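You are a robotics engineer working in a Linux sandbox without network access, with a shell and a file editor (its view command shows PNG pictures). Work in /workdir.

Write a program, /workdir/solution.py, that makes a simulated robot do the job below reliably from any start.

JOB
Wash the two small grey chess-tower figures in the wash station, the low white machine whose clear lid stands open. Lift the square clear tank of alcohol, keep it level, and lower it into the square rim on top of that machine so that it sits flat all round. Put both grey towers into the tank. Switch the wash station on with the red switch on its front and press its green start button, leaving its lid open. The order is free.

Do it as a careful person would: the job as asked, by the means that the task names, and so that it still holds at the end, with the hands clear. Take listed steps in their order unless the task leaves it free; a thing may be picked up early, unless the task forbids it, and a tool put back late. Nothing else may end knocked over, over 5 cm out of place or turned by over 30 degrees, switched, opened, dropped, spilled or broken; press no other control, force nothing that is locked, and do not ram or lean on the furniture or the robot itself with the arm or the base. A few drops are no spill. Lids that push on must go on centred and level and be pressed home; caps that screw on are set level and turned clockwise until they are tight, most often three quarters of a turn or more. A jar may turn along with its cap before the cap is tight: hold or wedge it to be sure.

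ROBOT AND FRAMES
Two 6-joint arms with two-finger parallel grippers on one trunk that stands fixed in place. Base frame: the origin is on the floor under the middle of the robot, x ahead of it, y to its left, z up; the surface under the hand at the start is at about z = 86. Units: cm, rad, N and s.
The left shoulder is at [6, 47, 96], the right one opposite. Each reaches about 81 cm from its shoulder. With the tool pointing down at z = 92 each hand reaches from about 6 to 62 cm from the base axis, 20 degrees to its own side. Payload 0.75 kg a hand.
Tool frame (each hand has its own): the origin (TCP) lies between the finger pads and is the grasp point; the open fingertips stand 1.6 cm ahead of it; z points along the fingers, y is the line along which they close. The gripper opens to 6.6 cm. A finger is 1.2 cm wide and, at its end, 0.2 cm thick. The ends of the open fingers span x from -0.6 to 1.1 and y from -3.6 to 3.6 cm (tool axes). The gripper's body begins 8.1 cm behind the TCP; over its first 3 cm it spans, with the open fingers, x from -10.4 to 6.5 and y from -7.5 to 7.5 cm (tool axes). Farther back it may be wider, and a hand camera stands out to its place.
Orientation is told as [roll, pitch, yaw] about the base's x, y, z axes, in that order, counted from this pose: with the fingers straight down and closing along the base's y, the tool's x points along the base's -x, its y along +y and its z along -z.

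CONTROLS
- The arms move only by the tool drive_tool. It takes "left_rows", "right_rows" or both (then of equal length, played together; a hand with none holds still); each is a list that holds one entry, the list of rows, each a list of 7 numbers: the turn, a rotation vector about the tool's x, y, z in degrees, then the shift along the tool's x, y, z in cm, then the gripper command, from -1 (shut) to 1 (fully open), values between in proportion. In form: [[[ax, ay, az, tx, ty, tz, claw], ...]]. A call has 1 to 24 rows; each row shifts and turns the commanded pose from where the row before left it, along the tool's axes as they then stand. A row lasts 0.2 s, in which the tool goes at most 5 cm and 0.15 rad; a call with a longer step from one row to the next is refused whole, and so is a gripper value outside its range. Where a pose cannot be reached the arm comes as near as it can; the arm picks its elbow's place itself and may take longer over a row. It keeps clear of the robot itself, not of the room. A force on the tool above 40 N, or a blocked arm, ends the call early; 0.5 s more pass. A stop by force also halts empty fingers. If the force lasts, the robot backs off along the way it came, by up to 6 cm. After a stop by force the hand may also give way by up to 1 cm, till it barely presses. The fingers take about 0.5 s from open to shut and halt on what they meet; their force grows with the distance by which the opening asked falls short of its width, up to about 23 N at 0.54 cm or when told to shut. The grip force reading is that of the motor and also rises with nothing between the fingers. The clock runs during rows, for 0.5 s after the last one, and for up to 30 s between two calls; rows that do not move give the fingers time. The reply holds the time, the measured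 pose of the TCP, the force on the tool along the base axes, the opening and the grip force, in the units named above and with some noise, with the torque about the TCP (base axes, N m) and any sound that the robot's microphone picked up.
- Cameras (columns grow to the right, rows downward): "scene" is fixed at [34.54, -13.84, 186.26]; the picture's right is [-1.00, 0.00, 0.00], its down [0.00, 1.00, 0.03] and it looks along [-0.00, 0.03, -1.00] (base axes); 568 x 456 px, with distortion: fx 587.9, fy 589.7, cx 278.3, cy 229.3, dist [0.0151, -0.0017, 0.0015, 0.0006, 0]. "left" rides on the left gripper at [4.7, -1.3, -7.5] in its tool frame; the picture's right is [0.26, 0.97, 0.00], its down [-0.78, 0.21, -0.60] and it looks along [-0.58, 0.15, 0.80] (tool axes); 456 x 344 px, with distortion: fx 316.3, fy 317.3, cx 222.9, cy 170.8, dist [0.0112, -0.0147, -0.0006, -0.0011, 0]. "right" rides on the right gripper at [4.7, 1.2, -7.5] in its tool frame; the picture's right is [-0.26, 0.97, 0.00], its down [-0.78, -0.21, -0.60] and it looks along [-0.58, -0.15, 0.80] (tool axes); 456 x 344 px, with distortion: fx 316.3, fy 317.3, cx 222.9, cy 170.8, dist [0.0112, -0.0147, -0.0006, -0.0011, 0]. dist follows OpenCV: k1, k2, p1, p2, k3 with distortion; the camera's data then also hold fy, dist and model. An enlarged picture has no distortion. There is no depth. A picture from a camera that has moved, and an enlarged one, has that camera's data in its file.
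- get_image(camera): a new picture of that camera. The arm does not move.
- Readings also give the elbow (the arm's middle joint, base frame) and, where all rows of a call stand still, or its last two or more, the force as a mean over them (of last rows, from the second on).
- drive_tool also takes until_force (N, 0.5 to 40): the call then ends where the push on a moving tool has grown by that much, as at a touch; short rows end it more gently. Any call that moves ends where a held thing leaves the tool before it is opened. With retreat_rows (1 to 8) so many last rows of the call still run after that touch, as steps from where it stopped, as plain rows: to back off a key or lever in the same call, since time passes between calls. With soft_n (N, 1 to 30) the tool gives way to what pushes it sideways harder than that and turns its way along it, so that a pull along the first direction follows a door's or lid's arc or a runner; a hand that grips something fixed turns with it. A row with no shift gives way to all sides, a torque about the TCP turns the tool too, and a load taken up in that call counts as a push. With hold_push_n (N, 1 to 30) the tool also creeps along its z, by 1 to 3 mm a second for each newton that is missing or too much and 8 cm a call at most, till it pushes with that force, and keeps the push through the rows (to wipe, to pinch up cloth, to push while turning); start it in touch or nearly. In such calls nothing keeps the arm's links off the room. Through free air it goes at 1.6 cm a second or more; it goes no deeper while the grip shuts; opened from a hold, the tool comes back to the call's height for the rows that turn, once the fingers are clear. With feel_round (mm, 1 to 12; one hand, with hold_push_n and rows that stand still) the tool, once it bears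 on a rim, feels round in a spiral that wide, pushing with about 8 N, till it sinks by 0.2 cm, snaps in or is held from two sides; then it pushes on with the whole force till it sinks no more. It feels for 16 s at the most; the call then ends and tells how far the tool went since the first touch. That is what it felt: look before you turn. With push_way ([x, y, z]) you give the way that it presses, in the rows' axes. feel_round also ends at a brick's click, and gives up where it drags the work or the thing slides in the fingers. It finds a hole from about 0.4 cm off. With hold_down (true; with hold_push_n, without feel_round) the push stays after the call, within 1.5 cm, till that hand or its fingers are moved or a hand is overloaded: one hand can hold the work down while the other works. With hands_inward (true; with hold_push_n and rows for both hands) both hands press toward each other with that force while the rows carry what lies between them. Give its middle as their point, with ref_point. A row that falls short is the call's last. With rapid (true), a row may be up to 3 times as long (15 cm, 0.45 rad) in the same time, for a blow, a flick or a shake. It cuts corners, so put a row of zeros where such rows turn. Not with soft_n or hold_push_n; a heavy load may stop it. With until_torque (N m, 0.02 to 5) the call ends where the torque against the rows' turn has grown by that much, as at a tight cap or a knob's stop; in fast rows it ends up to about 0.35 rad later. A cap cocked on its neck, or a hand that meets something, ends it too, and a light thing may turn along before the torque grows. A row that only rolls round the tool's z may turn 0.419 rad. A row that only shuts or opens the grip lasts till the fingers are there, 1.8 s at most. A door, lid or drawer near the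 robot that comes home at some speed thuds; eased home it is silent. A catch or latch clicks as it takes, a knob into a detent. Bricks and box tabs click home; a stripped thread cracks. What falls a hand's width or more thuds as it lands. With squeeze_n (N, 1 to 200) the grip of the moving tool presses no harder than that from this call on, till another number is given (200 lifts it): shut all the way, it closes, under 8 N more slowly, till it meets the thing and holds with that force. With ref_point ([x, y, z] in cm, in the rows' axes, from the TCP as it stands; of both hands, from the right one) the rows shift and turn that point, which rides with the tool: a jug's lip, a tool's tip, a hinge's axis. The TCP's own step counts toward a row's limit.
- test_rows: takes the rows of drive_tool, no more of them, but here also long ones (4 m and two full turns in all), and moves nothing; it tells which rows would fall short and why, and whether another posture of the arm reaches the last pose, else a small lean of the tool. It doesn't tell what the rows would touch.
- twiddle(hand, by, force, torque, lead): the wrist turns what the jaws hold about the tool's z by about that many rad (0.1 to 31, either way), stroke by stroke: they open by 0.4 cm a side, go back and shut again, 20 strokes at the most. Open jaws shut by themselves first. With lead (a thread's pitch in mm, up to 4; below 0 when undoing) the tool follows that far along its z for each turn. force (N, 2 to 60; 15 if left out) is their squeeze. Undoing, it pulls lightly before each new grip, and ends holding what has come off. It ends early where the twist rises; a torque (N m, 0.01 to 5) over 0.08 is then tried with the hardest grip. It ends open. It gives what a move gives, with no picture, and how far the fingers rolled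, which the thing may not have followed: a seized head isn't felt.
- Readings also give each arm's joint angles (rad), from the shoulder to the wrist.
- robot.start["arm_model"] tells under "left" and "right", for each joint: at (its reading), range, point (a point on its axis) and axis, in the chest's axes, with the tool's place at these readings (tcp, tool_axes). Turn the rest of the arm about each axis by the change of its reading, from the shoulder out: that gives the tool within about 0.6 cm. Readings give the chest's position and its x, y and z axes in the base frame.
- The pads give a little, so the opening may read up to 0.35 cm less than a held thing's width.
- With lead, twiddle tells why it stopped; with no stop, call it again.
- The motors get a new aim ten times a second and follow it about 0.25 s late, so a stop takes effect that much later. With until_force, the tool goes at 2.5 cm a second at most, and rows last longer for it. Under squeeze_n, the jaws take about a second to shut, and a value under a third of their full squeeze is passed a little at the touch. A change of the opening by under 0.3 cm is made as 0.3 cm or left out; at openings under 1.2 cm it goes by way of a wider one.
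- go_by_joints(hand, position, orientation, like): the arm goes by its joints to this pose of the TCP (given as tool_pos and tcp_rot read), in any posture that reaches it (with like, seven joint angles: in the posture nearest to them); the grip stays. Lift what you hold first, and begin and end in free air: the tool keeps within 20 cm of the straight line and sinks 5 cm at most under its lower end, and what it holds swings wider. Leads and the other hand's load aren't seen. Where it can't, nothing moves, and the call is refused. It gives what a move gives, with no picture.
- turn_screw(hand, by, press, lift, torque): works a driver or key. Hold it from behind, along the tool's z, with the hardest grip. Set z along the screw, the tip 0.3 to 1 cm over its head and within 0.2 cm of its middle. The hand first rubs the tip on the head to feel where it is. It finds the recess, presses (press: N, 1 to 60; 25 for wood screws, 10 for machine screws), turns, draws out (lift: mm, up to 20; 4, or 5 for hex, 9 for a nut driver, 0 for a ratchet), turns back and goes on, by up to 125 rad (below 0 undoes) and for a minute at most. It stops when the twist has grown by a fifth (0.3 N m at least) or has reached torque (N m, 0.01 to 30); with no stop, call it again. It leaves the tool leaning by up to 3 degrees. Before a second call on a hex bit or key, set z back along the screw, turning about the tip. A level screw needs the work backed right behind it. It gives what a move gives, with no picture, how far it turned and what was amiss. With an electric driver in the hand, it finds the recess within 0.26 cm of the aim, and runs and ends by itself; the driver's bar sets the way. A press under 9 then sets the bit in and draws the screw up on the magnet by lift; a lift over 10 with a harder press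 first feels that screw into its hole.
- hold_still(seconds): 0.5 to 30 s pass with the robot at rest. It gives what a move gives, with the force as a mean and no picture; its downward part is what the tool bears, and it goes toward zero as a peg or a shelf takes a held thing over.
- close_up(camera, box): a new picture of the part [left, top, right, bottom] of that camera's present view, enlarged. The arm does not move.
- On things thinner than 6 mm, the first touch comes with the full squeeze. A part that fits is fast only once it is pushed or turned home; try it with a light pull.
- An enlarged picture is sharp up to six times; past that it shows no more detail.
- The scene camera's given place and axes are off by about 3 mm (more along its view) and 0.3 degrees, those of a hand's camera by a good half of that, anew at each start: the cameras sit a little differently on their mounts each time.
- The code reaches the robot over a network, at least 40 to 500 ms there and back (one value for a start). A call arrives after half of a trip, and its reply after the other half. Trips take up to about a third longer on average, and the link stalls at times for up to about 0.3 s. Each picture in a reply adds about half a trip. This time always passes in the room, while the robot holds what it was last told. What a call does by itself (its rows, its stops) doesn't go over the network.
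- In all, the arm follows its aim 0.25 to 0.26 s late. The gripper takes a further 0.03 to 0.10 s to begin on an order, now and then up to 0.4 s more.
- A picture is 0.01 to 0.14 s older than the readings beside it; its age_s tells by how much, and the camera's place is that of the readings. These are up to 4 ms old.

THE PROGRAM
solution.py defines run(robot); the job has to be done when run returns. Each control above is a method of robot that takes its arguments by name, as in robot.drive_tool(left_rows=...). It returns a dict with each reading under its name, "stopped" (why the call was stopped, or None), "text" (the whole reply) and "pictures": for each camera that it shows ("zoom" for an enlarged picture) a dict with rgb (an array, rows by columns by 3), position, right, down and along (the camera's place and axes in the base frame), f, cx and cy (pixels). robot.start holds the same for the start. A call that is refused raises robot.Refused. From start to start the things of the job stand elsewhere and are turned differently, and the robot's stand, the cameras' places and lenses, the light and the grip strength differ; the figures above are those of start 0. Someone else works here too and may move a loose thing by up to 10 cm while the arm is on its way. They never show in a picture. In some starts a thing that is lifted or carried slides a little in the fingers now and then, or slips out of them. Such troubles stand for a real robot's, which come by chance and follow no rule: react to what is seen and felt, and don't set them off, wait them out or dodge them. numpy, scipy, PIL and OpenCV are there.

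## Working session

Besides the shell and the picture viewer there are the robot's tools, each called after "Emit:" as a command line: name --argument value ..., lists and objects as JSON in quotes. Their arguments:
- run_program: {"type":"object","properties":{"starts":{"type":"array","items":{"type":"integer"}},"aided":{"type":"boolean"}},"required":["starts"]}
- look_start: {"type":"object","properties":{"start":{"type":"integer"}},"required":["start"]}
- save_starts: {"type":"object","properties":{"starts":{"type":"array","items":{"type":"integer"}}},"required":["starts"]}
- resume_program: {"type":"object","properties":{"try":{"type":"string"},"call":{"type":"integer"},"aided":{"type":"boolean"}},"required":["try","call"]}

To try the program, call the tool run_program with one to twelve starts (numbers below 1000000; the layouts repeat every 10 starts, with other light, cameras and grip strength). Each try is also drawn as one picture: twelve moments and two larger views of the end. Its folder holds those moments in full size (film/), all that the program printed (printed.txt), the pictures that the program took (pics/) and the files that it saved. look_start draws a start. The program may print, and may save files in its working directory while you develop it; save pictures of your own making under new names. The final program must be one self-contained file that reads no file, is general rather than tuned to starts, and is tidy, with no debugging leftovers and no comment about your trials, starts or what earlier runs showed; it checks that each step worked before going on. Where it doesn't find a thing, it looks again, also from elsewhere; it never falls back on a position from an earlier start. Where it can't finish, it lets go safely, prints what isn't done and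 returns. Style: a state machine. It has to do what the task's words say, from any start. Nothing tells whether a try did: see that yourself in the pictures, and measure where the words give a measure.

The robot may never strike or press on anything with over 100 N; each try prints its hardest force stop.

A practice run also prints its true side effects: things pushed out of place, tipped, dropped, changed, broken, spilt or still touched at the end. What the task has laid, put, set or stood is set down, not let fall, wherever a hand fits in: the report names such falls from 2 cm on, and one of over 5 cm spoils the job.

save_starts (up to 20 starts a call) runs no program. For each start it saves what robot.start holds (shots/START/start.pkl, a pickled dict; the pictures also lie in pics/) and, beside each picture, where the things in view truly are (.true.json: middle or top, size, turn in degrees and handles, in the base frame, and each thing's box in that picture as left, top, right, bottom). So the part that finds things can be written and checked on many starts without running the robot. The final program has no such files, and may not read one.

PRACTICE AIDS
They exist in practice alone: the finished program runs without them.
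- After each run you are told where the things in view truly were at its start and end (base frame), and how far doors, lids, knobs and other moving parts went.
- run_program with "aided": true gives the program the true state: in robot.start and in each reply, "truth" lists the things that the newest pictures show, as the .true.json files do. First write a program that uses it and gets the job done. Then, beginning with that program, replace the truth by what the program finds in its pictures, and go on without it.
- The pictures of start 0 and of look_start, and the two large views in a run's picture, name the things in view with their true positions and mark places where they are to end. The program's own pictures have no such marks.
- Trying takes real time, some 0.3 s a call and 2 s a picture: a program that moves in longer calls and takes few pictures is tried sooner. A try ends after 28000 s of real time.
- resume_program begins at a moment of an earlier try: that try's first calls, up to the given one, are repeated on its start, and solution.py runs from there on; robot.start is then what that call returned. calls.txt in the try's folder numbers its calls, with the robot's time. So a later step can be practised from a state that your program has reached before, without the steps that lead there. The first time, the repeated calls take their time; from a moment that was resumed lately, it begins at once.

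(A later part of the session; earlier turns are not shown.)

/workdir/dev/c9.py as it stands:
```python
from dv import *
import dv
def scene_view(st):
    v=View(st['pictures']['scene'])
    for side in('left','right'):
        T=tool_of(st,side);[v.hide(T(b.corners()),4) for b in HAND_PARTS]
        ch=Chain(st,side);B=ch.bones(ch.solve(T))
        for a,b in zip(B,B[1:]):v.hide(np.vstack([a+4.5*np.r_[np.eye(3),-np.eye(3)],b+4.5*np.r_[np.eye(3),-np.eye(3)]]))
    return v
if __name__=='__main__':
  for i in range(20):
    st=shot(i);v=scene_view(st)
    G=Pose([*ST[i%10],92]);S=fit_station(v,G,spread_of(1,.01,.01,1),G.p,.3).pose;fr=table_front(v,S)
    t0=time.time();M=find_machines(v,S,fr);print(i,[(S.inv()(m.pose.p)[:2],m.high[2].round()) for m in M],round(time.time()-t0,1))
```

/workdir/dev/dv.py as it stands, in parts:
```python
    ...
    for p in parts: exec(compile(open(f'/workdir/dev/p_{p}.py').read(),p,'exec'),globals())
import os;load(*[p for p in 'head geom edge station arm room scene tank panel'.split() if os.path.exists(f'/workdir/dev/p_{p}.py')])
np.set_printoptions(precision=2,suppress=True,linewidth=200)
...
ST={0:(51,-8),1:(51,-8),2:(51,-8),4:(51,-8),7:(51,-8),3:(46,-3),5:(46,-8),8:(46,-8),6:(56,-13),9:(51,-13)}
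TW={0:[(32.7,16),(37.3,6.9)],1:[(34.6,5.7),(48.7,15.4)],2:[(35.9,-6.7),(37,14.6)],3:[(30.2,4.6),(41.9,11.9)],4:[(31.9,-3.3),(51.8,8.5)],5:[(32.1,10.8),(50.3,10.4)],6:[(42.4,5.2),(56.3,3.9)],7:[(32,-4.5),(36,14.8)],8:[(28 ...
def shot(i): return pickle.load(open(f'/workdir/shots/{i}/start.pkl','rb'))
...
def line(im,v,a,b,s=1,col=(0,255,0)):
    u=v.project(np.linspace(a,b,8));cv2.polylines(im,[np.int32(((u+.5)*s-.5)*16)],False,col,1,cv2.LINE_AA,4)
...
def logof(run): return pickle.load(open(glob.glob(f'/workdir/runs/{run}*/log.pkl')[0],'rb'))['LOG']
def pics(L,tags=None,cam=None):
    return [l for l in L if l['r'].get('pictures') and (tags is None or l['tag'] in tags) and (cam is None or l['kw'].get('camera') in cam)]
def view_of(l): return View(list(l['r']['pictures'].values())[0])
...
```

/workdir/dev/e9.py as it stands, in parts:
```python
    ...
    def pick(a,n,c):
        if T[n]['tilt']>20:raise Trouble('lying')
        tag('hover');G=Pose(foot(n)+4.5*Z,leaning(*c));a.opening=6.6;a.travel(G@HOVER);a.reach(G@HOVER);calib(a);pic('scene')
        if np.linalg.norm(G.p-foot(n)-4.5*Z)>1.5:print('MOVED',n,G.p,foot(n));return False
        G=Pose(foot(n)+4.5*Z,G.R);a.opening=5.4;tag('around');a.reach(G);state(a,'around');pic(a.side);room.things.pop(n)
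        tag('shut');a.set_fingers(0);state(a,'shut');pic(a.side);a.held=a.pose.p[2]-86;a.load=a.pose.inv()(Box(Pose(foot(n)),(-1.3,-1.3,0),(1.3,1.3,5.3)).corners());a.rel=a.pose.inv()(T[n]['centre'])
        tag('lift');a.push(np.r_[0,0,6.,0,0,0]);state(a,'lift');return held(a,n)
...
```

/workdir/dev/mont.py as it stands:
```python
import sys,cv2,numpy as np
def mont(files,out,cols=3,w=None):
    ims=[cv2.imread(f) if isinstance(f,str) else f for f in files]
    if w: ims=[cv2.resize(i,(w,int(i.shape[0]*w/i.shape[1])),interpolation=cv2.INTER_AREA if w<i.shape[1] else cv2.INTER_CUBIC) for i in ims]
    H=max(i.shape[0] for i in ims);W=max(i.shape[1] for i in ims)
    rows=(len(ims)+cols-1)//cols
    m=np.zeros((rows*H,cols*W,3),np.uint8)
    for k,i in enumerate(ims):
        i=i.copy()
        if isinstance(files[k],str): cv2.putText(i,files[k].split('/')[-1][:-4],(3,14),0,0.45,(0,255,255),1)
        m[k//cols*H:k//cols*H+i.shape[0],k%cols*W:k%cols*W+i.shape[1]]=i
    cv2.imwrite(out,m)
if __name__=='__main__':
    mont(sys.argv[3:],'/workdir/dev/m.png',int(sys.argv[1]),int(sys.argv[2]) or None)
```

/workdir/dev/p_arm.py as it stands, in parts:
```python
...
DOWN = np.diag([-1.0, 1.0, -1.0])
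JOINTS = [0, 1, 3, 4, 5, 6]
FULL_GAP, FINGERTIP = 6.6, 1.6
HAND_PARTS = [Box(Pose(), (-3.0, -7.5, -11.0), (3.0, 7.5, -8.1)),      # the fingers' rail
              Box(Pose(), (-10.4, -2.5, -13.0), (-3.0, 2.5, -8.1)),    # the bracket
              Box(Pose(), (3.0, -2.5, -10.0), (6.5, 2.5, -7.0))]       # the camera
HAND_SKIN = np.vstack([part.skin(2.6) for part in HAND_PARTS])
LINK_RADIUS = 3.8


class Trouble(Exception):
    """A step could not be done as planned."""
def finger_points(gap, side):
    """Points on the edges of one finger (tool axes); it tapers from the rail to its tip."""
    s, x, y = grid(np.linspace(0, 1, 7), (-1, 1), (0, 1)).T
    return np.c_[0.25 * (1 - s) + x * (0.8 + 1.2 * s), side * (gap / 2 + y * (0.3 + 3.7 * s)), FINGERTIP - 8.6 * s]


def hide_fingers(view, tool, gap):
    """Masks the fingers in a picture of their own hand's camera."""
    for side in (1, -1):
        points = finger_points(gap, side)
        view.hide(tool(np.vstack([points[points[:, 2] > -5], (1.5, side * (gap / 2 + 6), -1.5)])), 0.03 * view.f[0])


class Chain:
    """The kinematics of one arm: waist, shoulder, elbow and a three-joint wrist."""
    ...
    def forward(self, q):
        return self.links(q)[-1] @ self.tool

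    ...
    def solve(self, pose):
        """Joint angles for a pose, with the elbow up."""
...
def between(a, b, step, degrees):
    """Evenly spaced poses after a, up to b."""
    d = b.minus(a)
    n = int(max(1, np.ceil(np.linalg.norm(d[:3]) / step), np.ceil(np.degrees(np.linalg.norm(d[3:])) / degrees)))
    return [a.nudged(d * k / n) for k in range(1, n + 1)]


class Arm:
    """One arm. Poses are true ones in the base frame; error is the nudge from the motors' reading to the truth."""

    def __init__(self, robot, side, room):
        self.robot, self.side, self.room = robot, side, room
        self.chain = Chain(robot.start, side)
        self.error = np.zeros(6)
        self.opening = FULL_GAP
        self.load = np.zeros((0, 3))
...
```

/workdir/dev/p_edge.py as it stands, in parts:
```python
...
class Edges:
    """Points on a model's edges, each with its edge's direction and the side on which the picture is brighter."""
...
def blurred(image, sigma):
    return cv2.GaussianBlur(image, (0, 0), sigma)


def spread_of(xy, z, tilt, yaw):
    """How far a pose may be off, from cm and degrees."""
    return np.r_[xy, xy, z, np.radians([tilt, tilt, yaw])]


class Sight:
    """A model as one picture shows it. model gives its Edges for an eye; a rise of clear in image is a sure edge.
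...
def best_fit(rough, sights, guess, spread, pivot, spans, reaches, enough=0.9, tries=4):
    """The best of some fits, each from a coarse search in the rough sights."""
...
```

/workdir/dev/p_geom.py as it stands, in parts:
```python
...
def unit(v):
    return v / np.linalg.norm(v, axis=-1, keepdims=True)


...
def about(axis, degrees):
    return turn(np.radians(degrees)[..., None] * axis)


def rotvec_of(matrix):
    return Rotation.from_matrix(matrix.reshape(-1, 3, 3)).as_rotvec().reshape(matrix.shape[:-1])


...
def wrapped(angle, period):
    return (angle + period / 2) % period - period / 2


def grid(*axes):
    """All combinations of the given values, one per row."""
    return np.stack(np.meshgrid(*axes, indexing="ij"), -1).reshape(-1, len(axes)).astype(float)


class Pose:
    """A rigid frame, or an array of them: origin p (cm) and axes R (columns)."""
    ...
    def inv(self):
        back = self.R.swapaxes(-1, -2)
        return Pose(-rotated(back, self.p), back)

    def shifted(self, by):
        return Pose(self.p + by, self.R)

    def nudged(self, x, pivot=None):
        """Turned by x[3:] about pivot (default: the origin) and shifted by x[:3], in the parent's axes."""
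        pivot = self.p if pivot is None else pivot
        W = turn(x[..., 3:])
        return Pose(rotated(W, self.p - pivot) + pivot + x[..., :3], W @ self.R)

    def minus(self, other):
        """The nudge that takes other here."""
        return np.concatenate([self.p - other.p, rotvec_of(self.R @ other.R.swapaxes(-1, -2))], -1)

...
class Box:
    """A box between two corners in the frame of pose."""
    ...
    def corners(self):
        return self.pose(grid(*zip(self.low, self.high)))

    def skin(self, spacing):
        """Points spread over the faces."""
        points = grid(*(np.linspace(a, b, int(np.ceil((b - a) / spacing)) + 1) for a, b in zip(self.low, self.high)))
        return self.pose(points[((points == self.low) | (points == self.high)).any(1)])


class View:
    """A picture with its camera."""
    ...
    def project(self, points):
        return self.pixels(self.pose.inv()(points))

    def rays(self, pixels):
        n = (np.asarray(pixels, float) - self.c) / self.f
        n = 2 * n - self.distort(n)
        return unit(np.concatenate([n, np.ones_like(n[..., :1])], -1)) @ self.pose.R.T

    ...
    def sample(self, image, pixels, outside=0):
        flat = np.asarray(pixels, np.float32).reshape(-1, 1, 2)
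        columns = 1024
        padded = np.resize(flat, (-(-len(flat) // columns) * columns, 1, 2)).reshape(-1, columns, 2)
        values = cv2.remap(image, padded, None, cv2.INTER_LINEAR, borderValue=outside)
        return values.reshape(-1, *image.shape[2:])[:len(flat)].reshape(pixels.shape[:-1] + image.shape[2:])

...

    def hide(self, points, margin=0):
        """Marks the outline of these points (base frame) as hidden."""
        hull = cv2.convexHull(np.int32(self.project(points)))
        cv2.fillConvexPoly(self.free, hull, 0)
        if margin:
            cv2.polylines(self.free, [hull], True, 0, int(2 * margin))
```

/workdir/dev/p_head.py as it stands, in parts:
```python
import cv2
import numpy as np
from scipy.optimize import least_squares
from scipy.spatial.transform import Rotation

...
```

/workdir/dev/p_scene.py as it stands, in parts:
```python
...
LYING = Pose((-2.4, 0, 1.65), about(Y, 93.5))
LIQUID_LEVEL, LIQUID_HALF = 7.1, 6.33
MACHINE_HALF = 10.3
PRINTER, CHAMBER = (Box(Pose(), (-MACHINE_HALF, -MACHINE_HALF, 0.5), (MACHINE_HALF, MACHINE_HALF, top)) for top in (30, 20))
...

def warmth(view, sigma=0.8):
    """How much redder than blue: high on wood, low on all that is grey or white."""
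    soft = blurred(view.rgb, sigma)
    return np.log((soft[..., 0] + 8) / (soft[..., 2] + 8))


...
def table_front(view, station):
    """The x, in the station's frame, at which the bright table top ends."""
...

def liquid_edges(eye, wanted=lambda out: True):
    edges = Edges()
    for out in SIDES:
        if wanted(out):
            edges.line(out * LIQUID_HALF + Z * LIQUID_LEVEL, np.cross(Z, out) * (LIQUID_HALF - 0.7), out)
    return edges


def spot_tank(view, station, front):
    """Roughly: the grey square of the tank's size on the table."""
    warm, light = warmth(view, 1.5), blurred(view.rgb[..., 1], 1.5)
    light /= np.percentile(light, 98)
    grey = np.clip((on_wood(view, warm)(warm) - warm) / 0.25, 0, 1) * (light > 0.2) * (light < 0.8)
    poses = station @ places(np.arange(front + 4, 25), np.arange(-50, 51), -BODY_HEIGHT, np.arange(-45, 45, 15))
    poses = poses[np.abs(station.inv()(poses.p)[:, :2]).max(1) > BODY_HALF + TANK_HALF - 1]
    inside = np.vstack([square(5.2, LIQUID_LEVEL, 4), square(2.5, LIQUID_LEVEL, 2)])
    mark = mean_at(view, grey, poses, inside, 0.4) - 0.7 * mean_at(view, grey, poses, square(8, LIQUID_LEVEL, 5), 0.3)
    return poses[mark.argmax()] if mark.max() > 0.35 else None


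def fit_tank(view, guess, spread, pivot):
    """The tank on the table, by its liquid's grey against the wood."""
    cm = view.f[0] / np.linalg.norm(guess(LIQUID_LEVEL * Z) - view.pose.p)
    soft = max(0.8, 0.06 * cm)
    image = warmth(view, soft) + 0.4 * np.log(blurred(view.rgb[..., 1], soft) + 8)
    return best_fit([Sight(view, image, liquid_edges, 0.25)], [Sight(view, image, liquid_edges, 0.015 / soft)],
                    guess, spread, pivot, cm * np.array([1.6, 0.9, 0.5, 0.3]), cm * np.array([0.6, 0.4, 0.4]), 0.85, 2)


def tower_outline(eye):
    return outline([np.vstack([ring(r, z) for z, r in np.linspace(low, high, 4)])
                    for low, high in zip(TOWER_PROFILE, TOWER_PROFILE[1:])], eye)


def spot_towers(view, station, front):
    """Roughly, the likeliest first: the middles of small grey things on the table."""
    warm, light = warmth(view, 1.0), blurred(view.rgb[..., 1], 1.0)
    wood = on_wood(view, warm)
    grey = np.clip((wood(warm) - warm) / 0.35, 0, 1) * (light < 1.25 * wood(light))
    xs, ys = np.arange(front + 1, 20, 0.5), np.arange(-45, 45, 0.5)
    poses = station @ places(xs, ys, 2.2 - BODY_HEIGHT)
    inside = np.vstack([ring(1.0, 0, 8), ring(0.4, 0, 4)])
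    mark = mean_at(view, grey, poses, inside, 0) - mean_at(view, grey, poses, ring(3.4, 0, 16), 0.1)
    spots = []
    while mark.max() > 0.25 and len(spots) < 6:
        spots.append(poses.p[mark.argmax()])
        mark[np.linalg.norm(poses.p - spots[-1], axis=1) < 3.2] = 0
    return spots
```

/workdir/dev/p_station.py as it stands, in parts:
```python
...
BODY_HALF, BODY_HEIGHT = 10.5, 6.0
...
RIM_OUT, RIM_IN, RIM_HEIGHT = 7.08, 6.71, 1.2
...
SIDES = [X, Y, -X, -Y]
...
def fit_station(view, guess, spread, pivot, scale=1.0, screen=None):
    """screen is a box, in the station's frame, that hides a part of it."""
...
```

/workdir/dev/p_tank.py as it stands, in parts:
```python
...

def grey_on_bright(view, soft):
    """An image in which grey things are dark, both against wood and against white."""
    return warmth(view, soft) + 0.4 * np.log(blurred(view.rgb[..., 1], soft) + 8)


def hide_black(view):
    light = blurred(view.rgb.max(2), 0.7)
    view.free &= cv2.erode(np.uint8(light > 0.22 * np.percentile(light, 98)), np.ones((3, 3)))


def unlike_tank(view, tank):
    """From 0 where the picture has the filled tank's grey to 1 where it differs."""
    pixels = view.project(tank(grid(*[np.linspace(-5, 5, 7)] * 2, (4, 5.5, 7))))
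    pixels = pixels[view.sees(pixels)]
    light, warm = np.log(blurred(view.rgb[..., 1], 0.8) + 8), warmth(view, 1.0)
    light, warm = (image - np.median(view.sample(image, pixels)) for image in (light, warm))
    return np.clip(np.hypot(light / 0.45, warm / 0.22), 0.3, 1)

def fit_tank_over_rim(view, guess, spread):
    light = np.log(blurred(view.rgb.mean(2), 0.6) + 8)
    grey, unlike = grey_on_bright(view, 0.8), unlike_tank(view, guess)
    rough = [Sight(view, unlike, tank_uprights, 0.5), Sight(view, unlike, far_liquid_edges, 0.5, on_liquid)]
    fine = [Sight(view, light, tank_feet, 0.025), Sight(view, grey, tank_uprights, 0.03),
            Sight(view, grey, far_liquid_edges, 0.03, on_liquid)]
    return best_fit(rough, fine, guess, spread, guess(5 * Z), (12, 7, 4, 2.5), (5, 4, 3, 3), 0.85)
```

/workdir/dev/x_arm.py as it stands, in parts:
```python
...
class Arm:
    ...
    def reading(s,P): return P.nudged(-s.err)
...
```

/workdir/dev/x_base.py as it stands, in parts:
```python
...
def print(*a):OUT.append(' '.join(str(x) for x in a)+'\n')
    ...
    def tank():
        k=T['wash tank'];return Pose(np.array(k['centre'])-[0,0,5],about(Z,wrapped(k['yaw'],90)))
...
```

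View /workdir/dev/m.png

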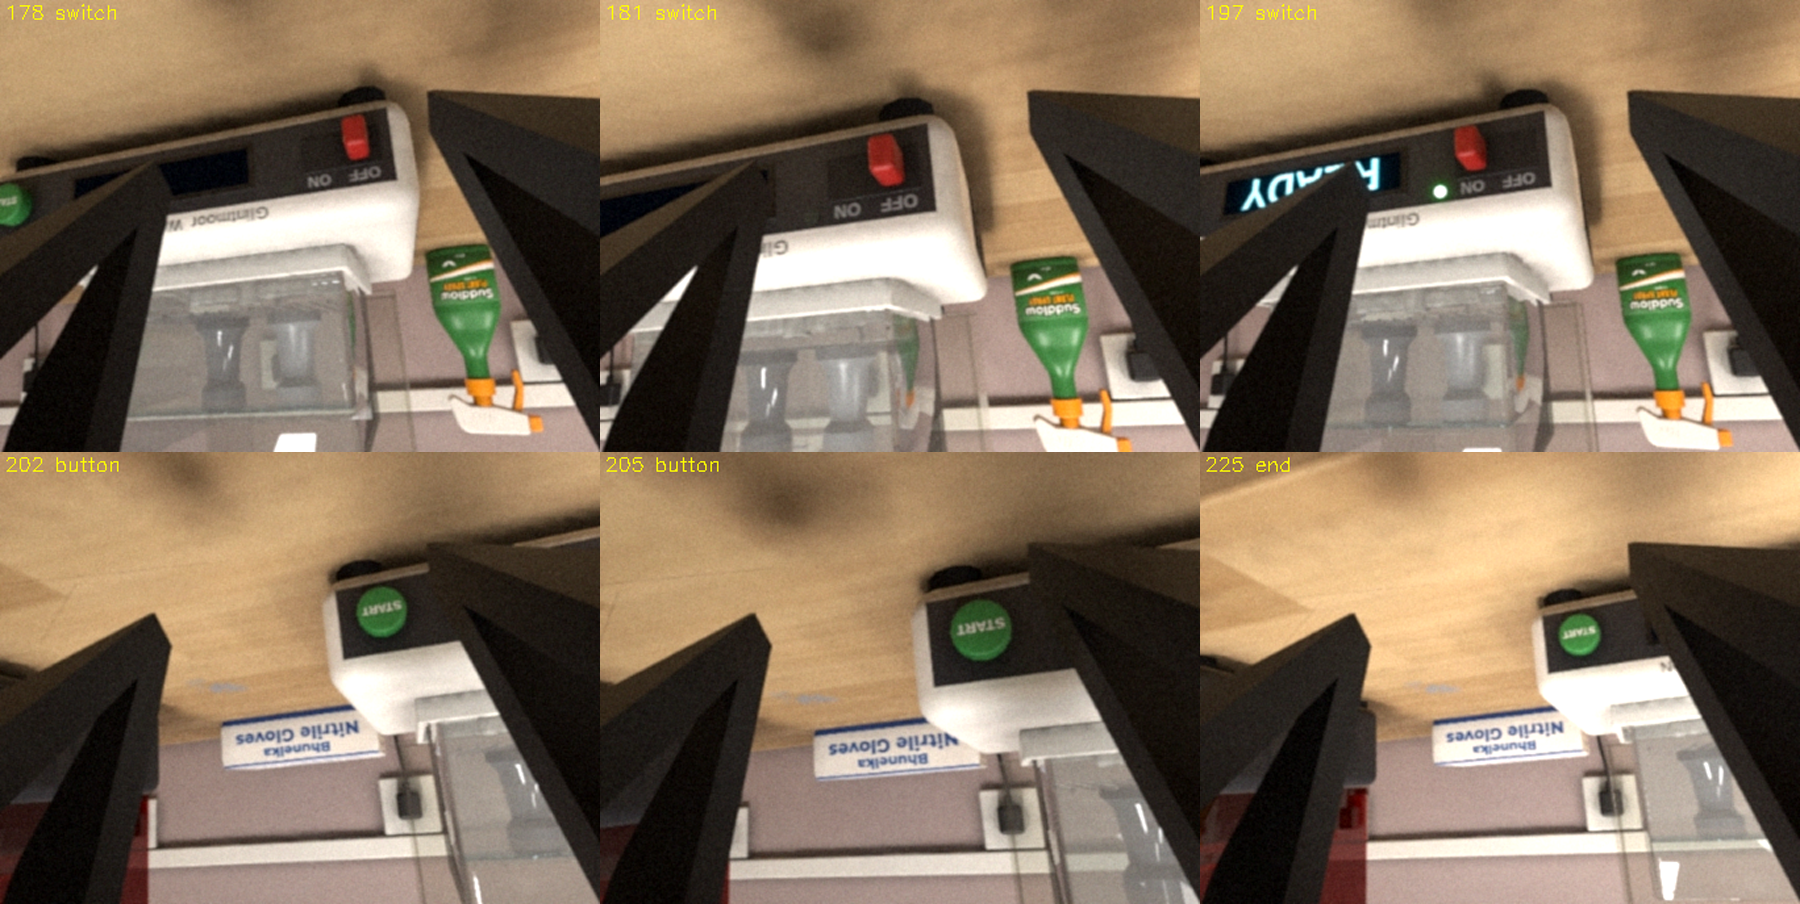

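```bash
cd /workdir/dev; python - <<'E'
from dv import *
for r in('008','009_start0','009_start4','009_start6','010','011'):
    try:L=logof(r)
    except Exception as e:print(r,e);continue
    o=[]
    for l in L:
        if l['call']=='drive_tool' and 'right_rows' in l['kw'] and l['r']['right_finger_gap']<1 and l['tag'] not in('switch','button','end'):
            x=l['r'];o.append('%.1f:%.2f/%.0f/%.0f'%(x['right_tool_pos'][2],x['right_finger_gap'],x['right_grip_force'],x['right_contact_force'][2]))
        if l['r'].get('pictures') and o and l['r'].get('truth'):
            t=[t for t in l['r']['truth'] if t['name']=='wash tank']
            if t and not o[-1].startswith('['):o.append('[%.1f %d]'%(t[0]['centre'][2]-91,t[0]['tilt']))
    print(r,' '.join(o[:34]))
E
```

```text
008 92.2:0.27/27/5 [0.0 0] 95.6:0.51/28/-0 [0.0 0] 99.7:0.54/28/-22 [4.1 2] 101.1:0.45/28/-11 102.3:0.51/28/-6 [7.7 37] 102.9:0.54/28/-14 102.9:0.54/28/1 102.4:0.51/28/-1 [7.3 35] 104.7:0.39/28/-19 104.0:0.36/28/-14 104.0:0.36/28/-10 [8.7 33] 103.5:0.27/28/16 [8.8 33] 103.3:0.27/28/18 [8.8 32] 103.4:0.27/28/0 [8.8 32] 98.3:0.30/27/10 [2.8 31]
009_start0 92.1:0.29/23/7 [0.0 0] 95.5:0.41/23/-13 [3.9 4] 96.6:0.41/23/-17 [5.1 5] 96.0:0.41/23/-3 92.1:0.29/23/9 [0.0 0] 92.1:0.29/23/1 [0.0 0] 95.3:0.41/23/-13 [3.7 4] 96.6:0.41/23/-16 [5.1 4] 95.8:0.41/23/-3 92.1:0.29/23/12 [0.0 0] 92.6:0.29/23/8 [0.0 0] 95.4:0.41/23/-13 [3.3 4] 96.7:0.41/23/-17 [4.6 4] 96.2:0.41/23/-2 92.6:0.29/23/11 [0.0 0]
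009_start4 92.3:0.27/28/8 [0.0 0] 95.3:0.39/28/-12 [3.4 4] 96.4:0.39/28/-16 [4.6 5] 95.7:0.39/28/-2 92.4:0.30/28/12 [0.0 0] 92.1:0.27/28/2 [0.0 0] 95.3:0.39/28/-12 [3.5 4] 96.6:0.39/28/-15 [4.9 5] 95.8:0.39/28/-3 92.1:0.27/28/11 [0.0 0] 92.2:0.27/28/4 [0.0 0] 95.5:0.39/28/-12 [3.7 3] 96.7:0.39/28/-16 [5.0 5] 95.9:0.39/28/-3 92.2:0.27/28/8 [0.0 0]
009_start6 92.8:0.30/30/7 [0.0 0] 95.6:0.40/30/-14 [3.6 5] 97.0:0.40/30/-16 [5.1 6] 96.3:0.40/30/-1 92.7:0.30/30/11 [0.0 0] 92.8:0.28/30/10 [0.0 0] 95.6:0.40/30/-14 [3.4 4] 97.1:0.40/30/-17 [5.0 5] 96.2:0.40/30/-1 92.8:0.30/30/15 [0.0 0] 92.6:0.30/30/0 [0.0 0] 96.4:0.40/30/-14 [4.5 4] 97.7:0.40/30/-17 [5.9 5] 97.1:0.40/30/-2 92.6:0.30/30/6 [0.0 0]
010 92.2:0.33/28/-8 [0.0 0] 92.6:0.39/28/-11 [0.2 2] 93.4:0.39/28/-12 [1.2 0] 94.3:0.39/28/-13 [2.3 2] 95.6:0.51/28/-7 [0.0 0]
011 91.8:0.30/33/2 [0.0 0] 93.8:0.38/33/-16 [2.1 2] 100.5:0.38/33/-22 102.4:0.38/33/-14 [10.6 2] 103.6:0.38/33/-18 103.7:0.38/33/-18 [13.5 12] 98.5:0.38/33/-15 98.4:0.38/33/-16 [7.8 1] 99.0:0.38/33/-18 [8.1 2] 98.5:0.38/33/-3 [7.7 2] 97.6:0.38/33/-3 [6.8 2] 97.2:0.38/33/-12 [6.3 2] 96.5:0.29/33/-2 [6.0 0]
```

```bash
cd /workdir/dev; cp p_arm.py old/p_arm1.py; cp p_room.py old/p_room1.py; python - <<'E'
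s=open('p_head.py').read()
s=s.replace("import cv2\n","from collections import Counter\n\nimport cv2\n").replace("from scipy.optimize import least_squares\n","from scipy.linalg import block_diag\n")
open('p_head.py','w').write(s)

s=open('p_geom.py').read()
s=s.replace('''    def hide(self, points, margin=0):''','''    def scale_at(self, point):
        """Pixels per cm."""
        return self.f[0] / np.linalg.norm(point - self.pose.p)

    def box_round(self, points):
        pixels = self.project(points)
        low = np.clip(pixels.min(0), 0, self.size - 30)
        return [int(edge) for edge in (*low, *np.clip(pixels.max(0), low + 30, self.size))]

    def hide(self, points, margin=0):''')
s+='''

def photo(robot, camera, box=None):
    reply = robot.close_up(camera=camera, box=box) if box else robot.get_image(camera=camera)
    return View(reply["pictures"]["zoom" if box else camera])
'''
open('p_geom.py','w').write(s)

s=open('p_arm.py').read()
a=s.index('class Arm:')
s=s[:a]+'''class Drift:
    """The nudge from the motors' reading of the tool to its true pose, learnt from sightings: a Gaussian process
    over the arm's postures, made of offsets in the joints, the base and the tool, of sag, and of a local rest."""

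    JOINT_DOUBT = np.radians([1, 1, 1.5, 4, 3, 2.5])
    LOCAL_DOUBT = np.diag(spread_of(0.35, 0.35, 1.2, 1.2) ** 2)
    LEAST_DOUBT = np.diag(spread_of(0.15, 0.15, 0.5, 0.5) ** 2)

    def __init__(self, chain):
        self.chain = chain
        self.postures, self.errors, self.doubts = [], [], []

    def causes(self, q):
        """A column for each cause: the nudge that a likely amount of it makes."""
        links = self.chain.links(q)
        tool = links[-1] @ self.chain.tool
        columns = []
        for link, point, axis, doubt in zip(links, self.chain.points, self.chain.axes, self.JOINT_DOUBT):
            axis = link.R @ axis
            columns.append(doubt * np.concatenate([np.cross(axis, tool.p - link(point)), axis], -1))
        columns += [0.5 * column * column[..., 2:3] for column in columns[1:3]]
        shifts = [1.0 * axis + 0 * tool.p for axis in (X, Y, Z)] + [0.4 * tool.R[..., k] for k in range(3)]
        return np.stack(columns + [np.concatenate([shift, 0 * shift], -1) for shift in shifts], -1)

    def kinship(self, q):
        """The covariance of the error at q with those at the postures of the sightings."""
        apart = (q[..., None, :] - self.postures)[..., :5] / 0.45
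        local = np.exp(-0.5 * (apart ** 2).sum(-1))[..., None, :, None] * self.LOCAL_DOUBT[:, None]
        return self.causes(q) @ self.seen_causes.T + local.reshape(*q.shape, -1)

    def learn(self, q, error, doubt):
        self.postures.append(q)
        self.errors.append(error)
        self.doubts.append(doubt + self.LEAST_DOUBT)
        postures = np.array(self.postures)
        self.seen_causes = np.vstack(self.causes(postures))
        self.weights = np.linalg.solve(np.vstack(self.kinship(postures)) + block_diag(*self.doubts), np.hstack(self.errors))

    def at(self, q):
        return self.kinship(q) @ self.weights if self.postures else 0 * q


class Arm:
    """One arm. Its methods take true poses in the base frame; reading and aim are in the motors' terms."""

    def __init__(self, robot, side, room):
        self.robot, self.side, self.room = robot, side, room
        self.chain = Chain(robot.start, side)
        self.drift = Drift(self.chain)
        self.opening = FULL_GAP
        self.load = NOTHING
        self.take(robot.start)
        self.aim = self.reading
        self.camera = View(robot.start["pictures"][side])
        self.camera.pose = self.reading.inv() @ self.camera.pose

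    def take(self, reply):
        turned = Rotation.from_euler("xyz", reply[self.side + "_tcp_rot"]).as_matrix()
        self.reading = Pose(reply[self.side + "_tool_pos"], turned @ DOWN)
        self.q = np.array(reply[self.side + "_joint angles"])[JOINTS]
        self.gap = reply[self.side + "_finger_gap"]
        self.heard = str(reply.get("heard", ""))

    @property
    def pose(self):
        return self.reading.nudged(self.drift.at(self.q))

    def posture(self, poses):
        return self.chain.solve(poses.nudged(-self.drift.at(self.chain.solve(poses))))

    def look(self, points=None):
        """A picture of the hand's camera, enlarged round the points if there are any."""
        pose = self.pose
        view = photo(self.robot, self.side, None if points is None else self.camera.box_round(pose.inv()(points)))
        view.pose = pose @ self.reading.inv() @ view.pose
        hide_fingers(view, pose, self.gap)
        return view

    def looking(self, eye, target, pixel=(225, 150)):
        """The tool's pose that puts the camera at eye, with the target at that pixel."""
        toward = unit(target - eye)
        R = Rotation.align_vectors([toward, unit(np.cross(Z, toward))], [self.camera.rays(pixel), Y], [np.inf, 1])[0]
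        return Pose(eye - R.apply(self.camera.pose.p), R.as_matrix())

    def learn(self, known, fit):
        """Learns the drift from a fit, made about the TCP, of a thing whose pose is known."""
        self.drift.learn(self.q, (known @ fit.pose.inv() @ self.pose).minus(self.reading), fit.doubt)

    def hide(self, view):
        """Masks the arm in another camera's picture."""
        pose, bones = self.pose, self.chain.bones(self.q)
        for part in [part.corners() for part in HAND_PARTS] + [finger_points(self.gap, side) for side in (1, -1)]:
            view.hide(pose(part), 0.8 * view.scale_at(pose.p))
        for ends in zip(bones, bones[1:]):
            view.hide((np.array(ends)[:, None] + 4.5 * np.r_[np.eye(3), -np.eye(3)]).reshape(-1, 3))

    def clearance(self, q, gap=None, ignore=()):
        """The least distance of the arm, the hand and its load from the room's things."""
        gap = max(self.opening, self.gap) if gap is None else gap
        error = self.drift.at(q)
        points = np.vstack([HAND_SKIN, finger_points(gap, 1), finger_points(gap, -1), self.load])
        hand = self.room.distance(self.chain.forward(q).nudged(error)(points), ignore).min(-1)
        links = self.room.distance(self.chain.bones(q) + 0.7 * error[..., None, :3], ignore).min(-1)
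        return np.minimum(hand, links - LINK_RADIUS)

    def drive(self, aims):
        """Plays commanded poses. Tells whether they all ran."""
        claw = float(np.clip(2 * self.opening / FULL_GAP - 1, -1, 1))
        for first in range(0, len(aims), 24):
            rows = []
            for aim in aims[first:first + 24]:
                step, self.aim = self.aim.inv() @ aim, aim
                rows.append([*np.degrees(rotvec_of(step.R)).tolist(), *step.p.tolist(), claw])
            reply = self.robot.drive_tool(**{self.side + "_rows": [rows]})
            self.take(reply)
            if reply["stopped"] or "out of reach" in reply["text"]:
                self.aim = self.reading
                return False
        return True

    def push(self, nudge, step=1.0, degrees=3.0):
        """Moves the command on a straight line, by a nudge or a shift."""
        nudge = np.r_[nudge, np.zeros(6 - len(nudge))]
        return self.drive(between(self.aim, self.aim.nudged(nudge), step, degrees))

    def miss(self, goal):
        return np.linalg.norm(goal.minus(self.pose) * [1, 1, 0.7, 10, 10, 10])

    def reach(self, goal, within=0.2, tries=4, **pace):
        """Goes straight to goal and makes up for the soft joints' lag. Tells whether it came near."""
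        for _ in range(tries):
            if self.miss(goal) < within or not self.push(goal.minus(self.pose), **pace):
                break
        return self.miss(goal) < max(0.8, 2 * within)

    def back_off(self, distance):
        self.push(-distance * self.pose.R[:, 2], 1.5)

    def set_fingers(self, opening):
        self.opening = opening
        self.drive([self.aim] * 3)

    def route(self, goal):
        """Joint angles along the flattest arc to goal that keeps clear of the room."""
        a, b = self.chain.solve(self.reading), self.posture(goal)
        s = np.linspace(0, 1, 33)[:, None]
        bows = grid((0, -0.3, 0.3), (0, -0.15, -0.3, -0.5, -0.8), (0, -0.3, 0.3, 0.6), (0,), (0, -0.5), (0,))
        ends = self.clearance(np.array([a, b]))
        wanted = np.minimum(3.0, np.minimum(ends[0] + 8 * s[:, 0], ends[1] + 8 * (1 - s[:, 0])) - 0.2)
        best, best_spare = None, -np.inf
        for bow in sorted(bows, key=np.linalg.norm):
            q = np.clip(a + (b - a) * s + bow * np.sin(np.pi * s), self.chain.low + 0.03, self.chain.high - 0.03)
            slack = self.chain.slack(self.chain.forward(q))
            if slack.min() < min(slack[0], slack[-1], 8) - 0.5:
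                continue
            spare = (self.clearance(q) - wanted).min()
            if spare > best_spare:
                best, best_spare = q, spare
            if spare >= 0:
                break
        if best_spare < -1.5:
            raise Trouble(f"the {self.side} arm has no free way")
        return best

    def travel(self, goal):
        """Goes to goal through free air."""
        for _ in range(3):
            aims, last = [], self.aim
            poses = self.chain.forward(self.route(goal))
            for k in range(1, 33):
                ahead = poses[min(k + 1, 32)].minus(last)
                if k == 32 or np.linalg.norm(ahead[:3]) > 3.0 or np.linalg.norm(ahead[3:]) > 0.13:
                    aims += between(last, poses[k], 3.0, 7.5)
                    last = poses[k]
            if self.drive(aims):
                return
        raise Trouble(f"the {self.side} arm is held up on its way")
'''
s=s.replace("LINK_RADIUS = 3.8\n","LINK_RADIUS = 3.8\nNOTHING = np.zeros((0, 3))\n")
open('p_arm.py','w').write(s)
E
cat > p_room.py <<'E'


# ---------------------------------------------------------------- the room

TABLE = 86.0
TANK_HALF, TANK_HEIGHT, TANK_GRID = 6.5, 10.0, 2.55
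TANK = Box(Pose(), (-TANK_HALF, -TANK_HALF, 0), (TANK_HALF, TANK_HALF, TANK_HEIGHT))
TOWER = Box(Pose(), (-1.4, -1.4, 0), (1.4, 1.4, 5.3))


class Room:
    """The things that the arms keep clear of, as named lists of boxes above the table."""

    def __init__(self):
        self.things = {}

    def distance(self, points, ignore=()):
        least = points[..., 2] - (-np.inf if "table" in ignore else TABLE)
        for name, boxes in self.things.items():
            for box in boxes * (name not in ignore):
                least = np.minimum(least, box.distance(points))
        return least

    def hide(self, view, *names):
        for name in names:
            for box in self.things.get(name, []):
                view.hide(box.corners())


def station_boxes(station):
    """The body, the rim and the controls."""
    return [Box(station, (-BODY_HALF, -BODY_HALF, -BODY_HEIGHT), (BODY_HALF, BODY_HALF, 0)),
            Box(station, (-RIM_OUT, -RIM_OUT, 0), (RIM_OUT, RIM_OUT, RIM_HEIGHT)),
            Box(station, (-12.4, -9, -4), (-BODY_HALF, 9, -2))]


def lid_boxes(station):
    return [Box(station, (BODY_HALF, -BODY_HALF, 0), (25, BODY_HALF, 24))]


def machine_boxes(body):
    """The body, the handle and the controls."""
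    return [body, Box(body.pose, (-14, -4.5, 9.5), (-10, 4.5, 15.5)), Box(body.pose, (-12.4, -9.5, 2), (-10, 9.5, 4.2))]


def tank_boxes(tank):
    """The four walls."""
    return [Box(tank @ Pose(R=about(Z, 90 * k)), (TANK_HALF - 0.3, -TANK_HALF, 0), TANK.high) for k in range(4)]
E
cat > p_plan.py <<'E'


# ---------------------------------------------------------------- choosing grasps

TOWER_HOVER, TANK_HOVER = Pose((1.7, 0, -5.5)), Pose((0, 0, -8))
ROUND_TOWER, OFF_TOWER, ROUND_WALL = 5.4, 3.8, 2.8      # openings of the fingers
WALL_GRIP = (0, 6.35, 6.5)
CARRY_HEIGHT = 5.5                                      # of the tank's bottom above the seat
DROOP = 7.3                                             # degrees by which the tank sinks in the fingers


def leaning(heading, lean, bank=0):
    """Tool axes with the fingers pointing lean degrees off straight down toward heading, and banked sideways."""
    return about(Z, heading) @ about(X, bank) @ about(Y, -lean) @ DOWN


def comfort(arm, poses, gap, ignore=(), slack_wanted=7):
    """A mark for each pose: 0 where the arm is at ease and clear of the room, below -10 where it will not do."""
    q = arm.posture(poses)
    slack, leeway = arm.chain.slack(poses.nudged(-arm.drift.at(q))), arm.chain.leeway(q)
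    mark = -0.2 * np.maximum(slack_wanted - slack, 0) ** 2 - 20 * np.maximum(0.15 - leeway, 0) - 0.3 * np.abs(q[..., 3])
    usable = (slack > 2.5) & (leeway > 0.05)
    clearance = np.zeros(usable.shape)
    clearance[usable] = arm.clearance(q[usable], gap, ignore) if usable.any() else 0
    return mark - 2 * np.maximum(2.2 - clearance, 0) ** 2 - 100 * ~usable


def best_of(mark, what):
    if mark.max() < -10:
        raise Trouble(f"no way to {what}")
    return mark.argmax()


class Pick:
    """The best grasp of a tower that stands or lies, among these leans and banks of the hand."""

    def __init__(self, arm, tower, leans, banks):
        if tower.tilt < 45:
            heading, lean, bank = grid(np.arange(-180, 180, 10), leans, banks).T
            poses = Pose(tower(4.5 * Z), leaning(heading, lean, bank))
        else:
            along = np.degrees(np.arctan2(tower.R[1, 2], tower.R[0, 2]))
            heading, lean, bank = grid(along + grid((0, 180), (-12, 0, 12)).sum(1), np.clip(leans, -10, 30), (0,)).T
            poses = Pose(tower(2.5 * Z), leaning(heading, lean)) @ Pose(-0.7 * Z)
        mark = np.minimum(comfort(arm, poses, ROUND_TOWER, ["table"]), comfort(arm, poses @ TOWER_HOVER, FULL_GAP))
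        mark -= 0.02 * np.abs(lean - 5) + 0.06 * np.abs(bank) + 3 * np.abs(poses.R[:, :, 1] @ tower.R[:, 2]) * (tower.tilt > 45)
        k = mark.argmax()
        self.arm, self.mark, self.pose, self.lean, self.bank = arm, mark[k], poses[k], lean[k], bank[k]
        self.height = self.pose.p[2] - TABLE

    def over(self, spots, headings, reliefs):
        """Tool poses that set the tower on the spots, tipped by the reliefs at the most, and a mark for that."""
        k, heading, relief = grid(np.arange(len(spots)), headings, reliefs).T
        poses = Pose(spots[k.astype(int)] + self.height * Z, leaning(heading, self.lean + relief, self.bank / 2))
        return poses, -0.06 * np.abs(relief)


def plan_relay(pick, taker, station, front):
    """Where the tower goes on the table, so that the other arm can take it."""
    spots = station(grid(np.arange(front + 3, -BODY_HALF - 4.5, 1.5), np.arange(-12, 21, 2), (-BODY_HEIGHT,)))
    poses, mark = pick.over(spots, np.arange(-110, 1, 15), (-8, 0, 8))
    heading = np.degrees(np.arctan2(*(poses.p - taker.chain.shoulder)[:, 1::-1].T))
    mark += comfort(pick.arm, poses, ROUND_TOWER, ["table"])
    mark += 2 * comfort(taker, Pose(poses.p, leaning(heading, 10)), FULL_GAP, ["table"])
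    return poses[best_of(mark, "pass the tower on")]


def plan_dunk(pick, tank):
    """Where the tower goes in the tank: on the wire grid, away from the side walls by which the tank is lifted."""
    spots = tank(grid((2.8, 2.3, -2.3, -2.8), (0,), (TANK_GRID + 0.3,)))
    poses, mark = pick.over(spots, tank.yaw + np.array([0, -15, 15]), (-16, -8, 0, 8))
    mark += np.minimum(comfort(pick.arm, poses, OFF_TOWER), comfort(pick.arm, poses.shifted(10 * Z), OFF_TOWER))
    return poses[best_of(mark + 0.02 * (poses.p - tank.p) @ tank.R[:, 0], "reach into the tank")]


def plan_wall_grip(arm, tank, station):
    """The tool's pose in the tank's frame, and the tank's pose on the seat."""
    wall, way, lean, quarter = grid(np.arange(4) * 90, (0, 180), (10, 16, 23, 30), np.arange(4) * 90).T
    grips = Pose(R=about(Z, wall)) @ Pose(WALL_GRIP, leaning(way, lean))
    seats = station @ Pose(R=about(Z, quarter))
    first, last = tank @ grips, seats @ grips
    swing = wrapped(seats.yaw - tank.yaw, 360)
    mark = np.min([comfort(arm, poses, gap, ["tank"], slack) for poses, gap, slack in (
        (first, ROUND_WALL, 9), (first @ TANK_HOVER, FULL_GAP, 6), (first.shifted(12 * Z), 0, 9),
        (last, ROUND_WALL, 9), (last.shifted(CARRY_HEIGHT * Z), 0, 9))], 0)
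    unwinds = np.abs(arm.posture(last)[:, 5] - arm.posture(first)[:, 5]) > 2.6
    k = best_of(mark - 0.04 * np.abs(lean - 16) - 0.004 * np.abs(swing) - 20 * unwinds, "carry the tank to the seat")
    return grips[k], seats[k]


def plan_carry(room, start, end):
    """The tank's poses from start to end, bowed toward the robot where the lid or a machine is near."""
    s = np.linspace(0, 1, 37)[:, None]
    move = end.minus(start)
    ways = [start.nudged(move * s - bow * np.sin(np.pi * s) * np.r_[X, 0, 0, 0]) for bow in (0, 2, 4, 7)]
    spare = [min(room.distance(way(TANK.skin(2))).min(), 2.0) for way in ways]
    return ways[np.argmax(spare)]
E
python - <<'E'
s=open('/workdir/dev/p_scene.py').read()
a=s.index('def liquid_edges');b=s.index('def spot_tank')
s=s[:a]+'''def grey_on_bright(view, soft):
    """An image in which grey things are dark, both against wood and against white."""
    return warmth(view, soft) + 0.4 * np.log(blurred(view.rgb[..., 1], soft) + 8)


def tank_outline(eye):
    """The liquid's edge, or the foot of a wall that faces the eye."""
    edges = Edges()
    for out in SIDES:
        facing = eye @ out > TANK_HALF + FACING * eye[2]
        middle = out * TANK_HALF if facing else out * LIQUID_HALF + Z * LIQUID_LEVEL
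        edges.line(middle, np.cross(Z, out) * (LIQUID_HALF - 0.7), out)
    return edges


'''+s[b:]
a=s.index('def fit_tank');b=s.index('def tower_outline')
s=s[:a]+'''def fit_tank(view, guess, spread, pivot):
    """The tank on the table, by its liquid's grey against the wood."""
    cm = view.scale_at(guess(LIQUID_LEVEL * Z))
    soft = max(0.8, 0.06 * cm)
    image = grey_on_bright(view, soft)
    return best_fit([Sight(view, image, tank_outline, 0.25)], [Sight(view, image, tank_outline, 0.015 / soft)],
                    guess, spread, pivot, cm * np.array([1.6, 0.9, 0.5, 0.3]), cm * np.array([0.6, 0.4, 0.4]), 0.85, 2)


def towers_in_tank(view, tank):
    """Their feet. A tower is a solid grey patch among the wires, between which the wood shows."""
    cm = view.scale_at(tank(LIQUID_LEVEL * Z))
    disc = cv2.getStructuringElement(cv2.MORPH_ELLIPSE, (int(1.5 * cm) | 1,) * 2)
    solid = cv2.dilate(warmth(view, max(0.8, 0.1 * cm)), disc)
    points = tank(grid(*[np.arange(-5, 5.1, 0.25)] * 2, (6.5,)))
    warm = view.sample(solid, view.project(points))
    return [point - (6.5 - TANK_GRID) * Z for point in peaks(points, np.percentile(warm, 65) - warm, 0.1, 3.9, 2)]


'''+s[b:]
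a=s.index('    spots = []\n')
s=s[:a]+'''    return peaks(poses.p, mark, 0.45, 3.2, 5)


def fit_tower(view, guess, spread):
    cm = view.scale_at(guess.p)
    soft = max(1.0, 0.04 * cm)
    image = grey_on_bright(view, soft) if GREYT else warmth(view, soft)
    return best_fit([Sight(view, image, tower_outline, 0.25)], [Sight(view, image, tower_outline, 0.03 / soft)], guess,
                    spread, guess(2.5 * Z), cm * np.array([1.0, 0.5, 0.25, 0.12]), cm * np.array([0.25, 0.17, 0.17]), 0.75, 2)


def tower_at(view, spot):
    """The fit of a tower near the spot, standing or lying, or None where the outline is not a tower's."""
    place = Pose([*spot[:2], TABLE])
    fit = fit_tower(view, place, spread_of(0.7, 0.01, 0.01, 0.01))
    if fit.share < 0.85:
        lying = [fit_tower(view, place @ Pose(R=about(Z, yaw)) @ LYING, spread_of(0.7, 0.01, 0.01, 15))
                 for yaw in range(0, 360, 45)]
        fit = max([fit] + lying, key=lambda fit: fit.share)
    return fit if fit.share > 0.6 else None
'''
s=s.replace('''def warmth(''','''def peaks(points, mark, least, apart, most):
    """The points with the highest marks, the best first, that lie well apart."""
    found, mark = [], mark.copy()
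    while mark.max() > least and len(found) < most:
        found.append(points[mark.argmax()])
        mark[np.linalg.norm(points - found[-1], axis=1) < apart] = 0
    return found


def warmth(''')
s=s.replace("LIQUID_LEVEL, LIQUID_HALF = 7.1, 6.33\n","LIQUID_LEVEL, LIQUID_HALF = 7.15, 6.33\nFACING=.1\nGREYT=0\n")
open('/workdir/dev/p_scene.py','w').write(s)
s=open('/workdir/dev/p_tank.py').read()
a=s.index('def grey_on_bright');b=s.index('def hide_black');s=s[:a]+s[b:]
open('/workdir/dev/p_tank.py','w').write(s)
s=open('/workdir/dev/dv.py').read().replace("scene tank panel'","scene tank panel plan'");open('/workdir/dev/dv.py','w').write(s)
E
cat > c16.py <<'E'
from dv import *
import dv
from c9 import scene_view
C=[]
for i in range(20):
    st=shot(i);v=scene_view(st);G=Pose([*ST[i%10],92]);S=fit_station(v,G,spread_of(1,.01,.01,1),G.p,.3).pose;fr=table_front(v,S);K=spot_tank(v,S,fr);C.append((v,S,K))
for dv.FACING in(0,.1,.2,9):
    R=[]
    for v,S,K in C:
        f=fit_tank(v,K,spread_of(1,.01,.01,6),K.p);R.append([*(S.inv()(f.pose.p)[:2]-[-4,-21]),wrapped(f.pose.yaw,90),f.share])
    R=np.array(R);print(dv.FACING,np.median(R,0),np.sort(abs(R),0)[[10,-3,-2],:3].T.ravel(),np.sort(R[:,3])[:4])
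L=logof('011');P={l['n']:l for l in pics(L)};P8={l['n']:l for l in pics(logof('008'))}
for dv.FACING in(.1,9):
  for l,i in((P[5],9),(P[67],9),(P[123],9),(P8[5],4),(P8[95],4)):
    v=view_of(l);K=Pose([ST[i][0]-4,ST[i][1]-21,86]);f=fit_tank(v,K,spread_of(1,.01,.01,6),K.p);print(f.share.round(2),f.pose.minus(K)[:2],[f.pose.inv()(p)[:2] for p in towers_in_tank(v,f.pose)])
for dv.GREYT in(0,1):
  for l,i,sp in((P[6],9,None),(P[7],9,None),(P[5],9,(58.5,-36)),(P8[95],4,(58.5,-31))):
    v=view_of(l);sp=sp or min(TW[i],key=lambda p:np.linalg.norm(v.project(np.array([[*p,88]]))[0]-v.size/2));t0=time.time();place=Pose([*sp,86])
    print('%.2f'%fit_tower(v,place,spread_of(.7,.01,.01,.01)).share,np.array([fit_tower(v, place @ Pose(R=about(Z, yaw)) @ LYING, spread_of(0.7, 0.01, 0.01, 15)).share for yaw in range(0,360,45)]),round(time.time()-t0,1))
E
python c16.py
```

```text
0 [ 0.24 -0.   -0.03  0.85] [0.39 0.98 1.1  0.14 1.61 2.5  0.28 0.82 1.8 ] [0.33 0.47 0.59 0.68]
0.1 [ 0.11  0.   -0.04  0.84] [0.11 0.91 1.1  0.1  1.61 2.5  0.36 0.82 1.8 ] [0.33 0.47 0.5  0.59]
0.2 [ 0.07 -0.   -0.06  0.84] [0.08 0.2  0.29 0.09 1.58 3.76 0.29 0.81 0.82] [0.46 0.5  0.59 0.66]
9 [ 0.03  0.06 -0.05  0.89] [0.09 0.2  0.29 0.08 0.15 0.15 0.25 0.8  0.81] [0.37 0.7  0.76 0.77]
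0.84 [ 0.88 -0.33] [array([-0.  ,  0.75])]
0.92 [ 0.89 -0.41] [array([ 3., -1.])]
0.95 [ 0.61 -0.61] [array([ 2.75, -1.  ]), array([-1.75, -1.25])]
0.89 [-0.26 -1.3 ] [array([-0.5,  0.5])]
0.86 [-0.25 -1.34] [array([2.5 , 1.75]), array([-2.25,  1.25])]
0.91 [ 0.89 -0.38] [array([0.  , 0.75])]
0.92 [ 0.88 -0.42] [array([ 3., -1.])]
0.94 [ 0.62 -0.61] [array([ 2.75, -1.  ]), array([-1.75, -1.25])]
0.89 [-0.26 -1.3 ] [array([-0.5,  0.5])]
0.86 [-0.25 -1.34] [array([2.5 , 1.75]), array([-2.25,  1.25])]
0.87 [0.2  0.26 0.33 0.11 0.21 0.19 0.37 0.2 ] 3.9
1.00 [0.23 0.19 0.14 0.16 0.11 0.17 0.14 0.23] 5.3
0.27 [0.26 0.23 0.31 0.21 0.26 0.29 0.25 0.24] 4.7
0.30 [0.27 0.23 0.27 0.17 0.29 0.33 0.21 0.14] 3.9
0.67 [0.21 0.2  0.31 0.3  0.23 0.23 0.19 0.21] 3.9
1.00 [0.26 0.24 0.2  0.2  0.27 0.26 0.23 0.24] 3.6
0.26 [0.29 0.21 0.31 0.24 0.27 0.31 0.21 0.26] 3.3
0.31 [0.26 0.23 0.26 0.19 0.33 0.36 0.19 0.17] 5.0
```

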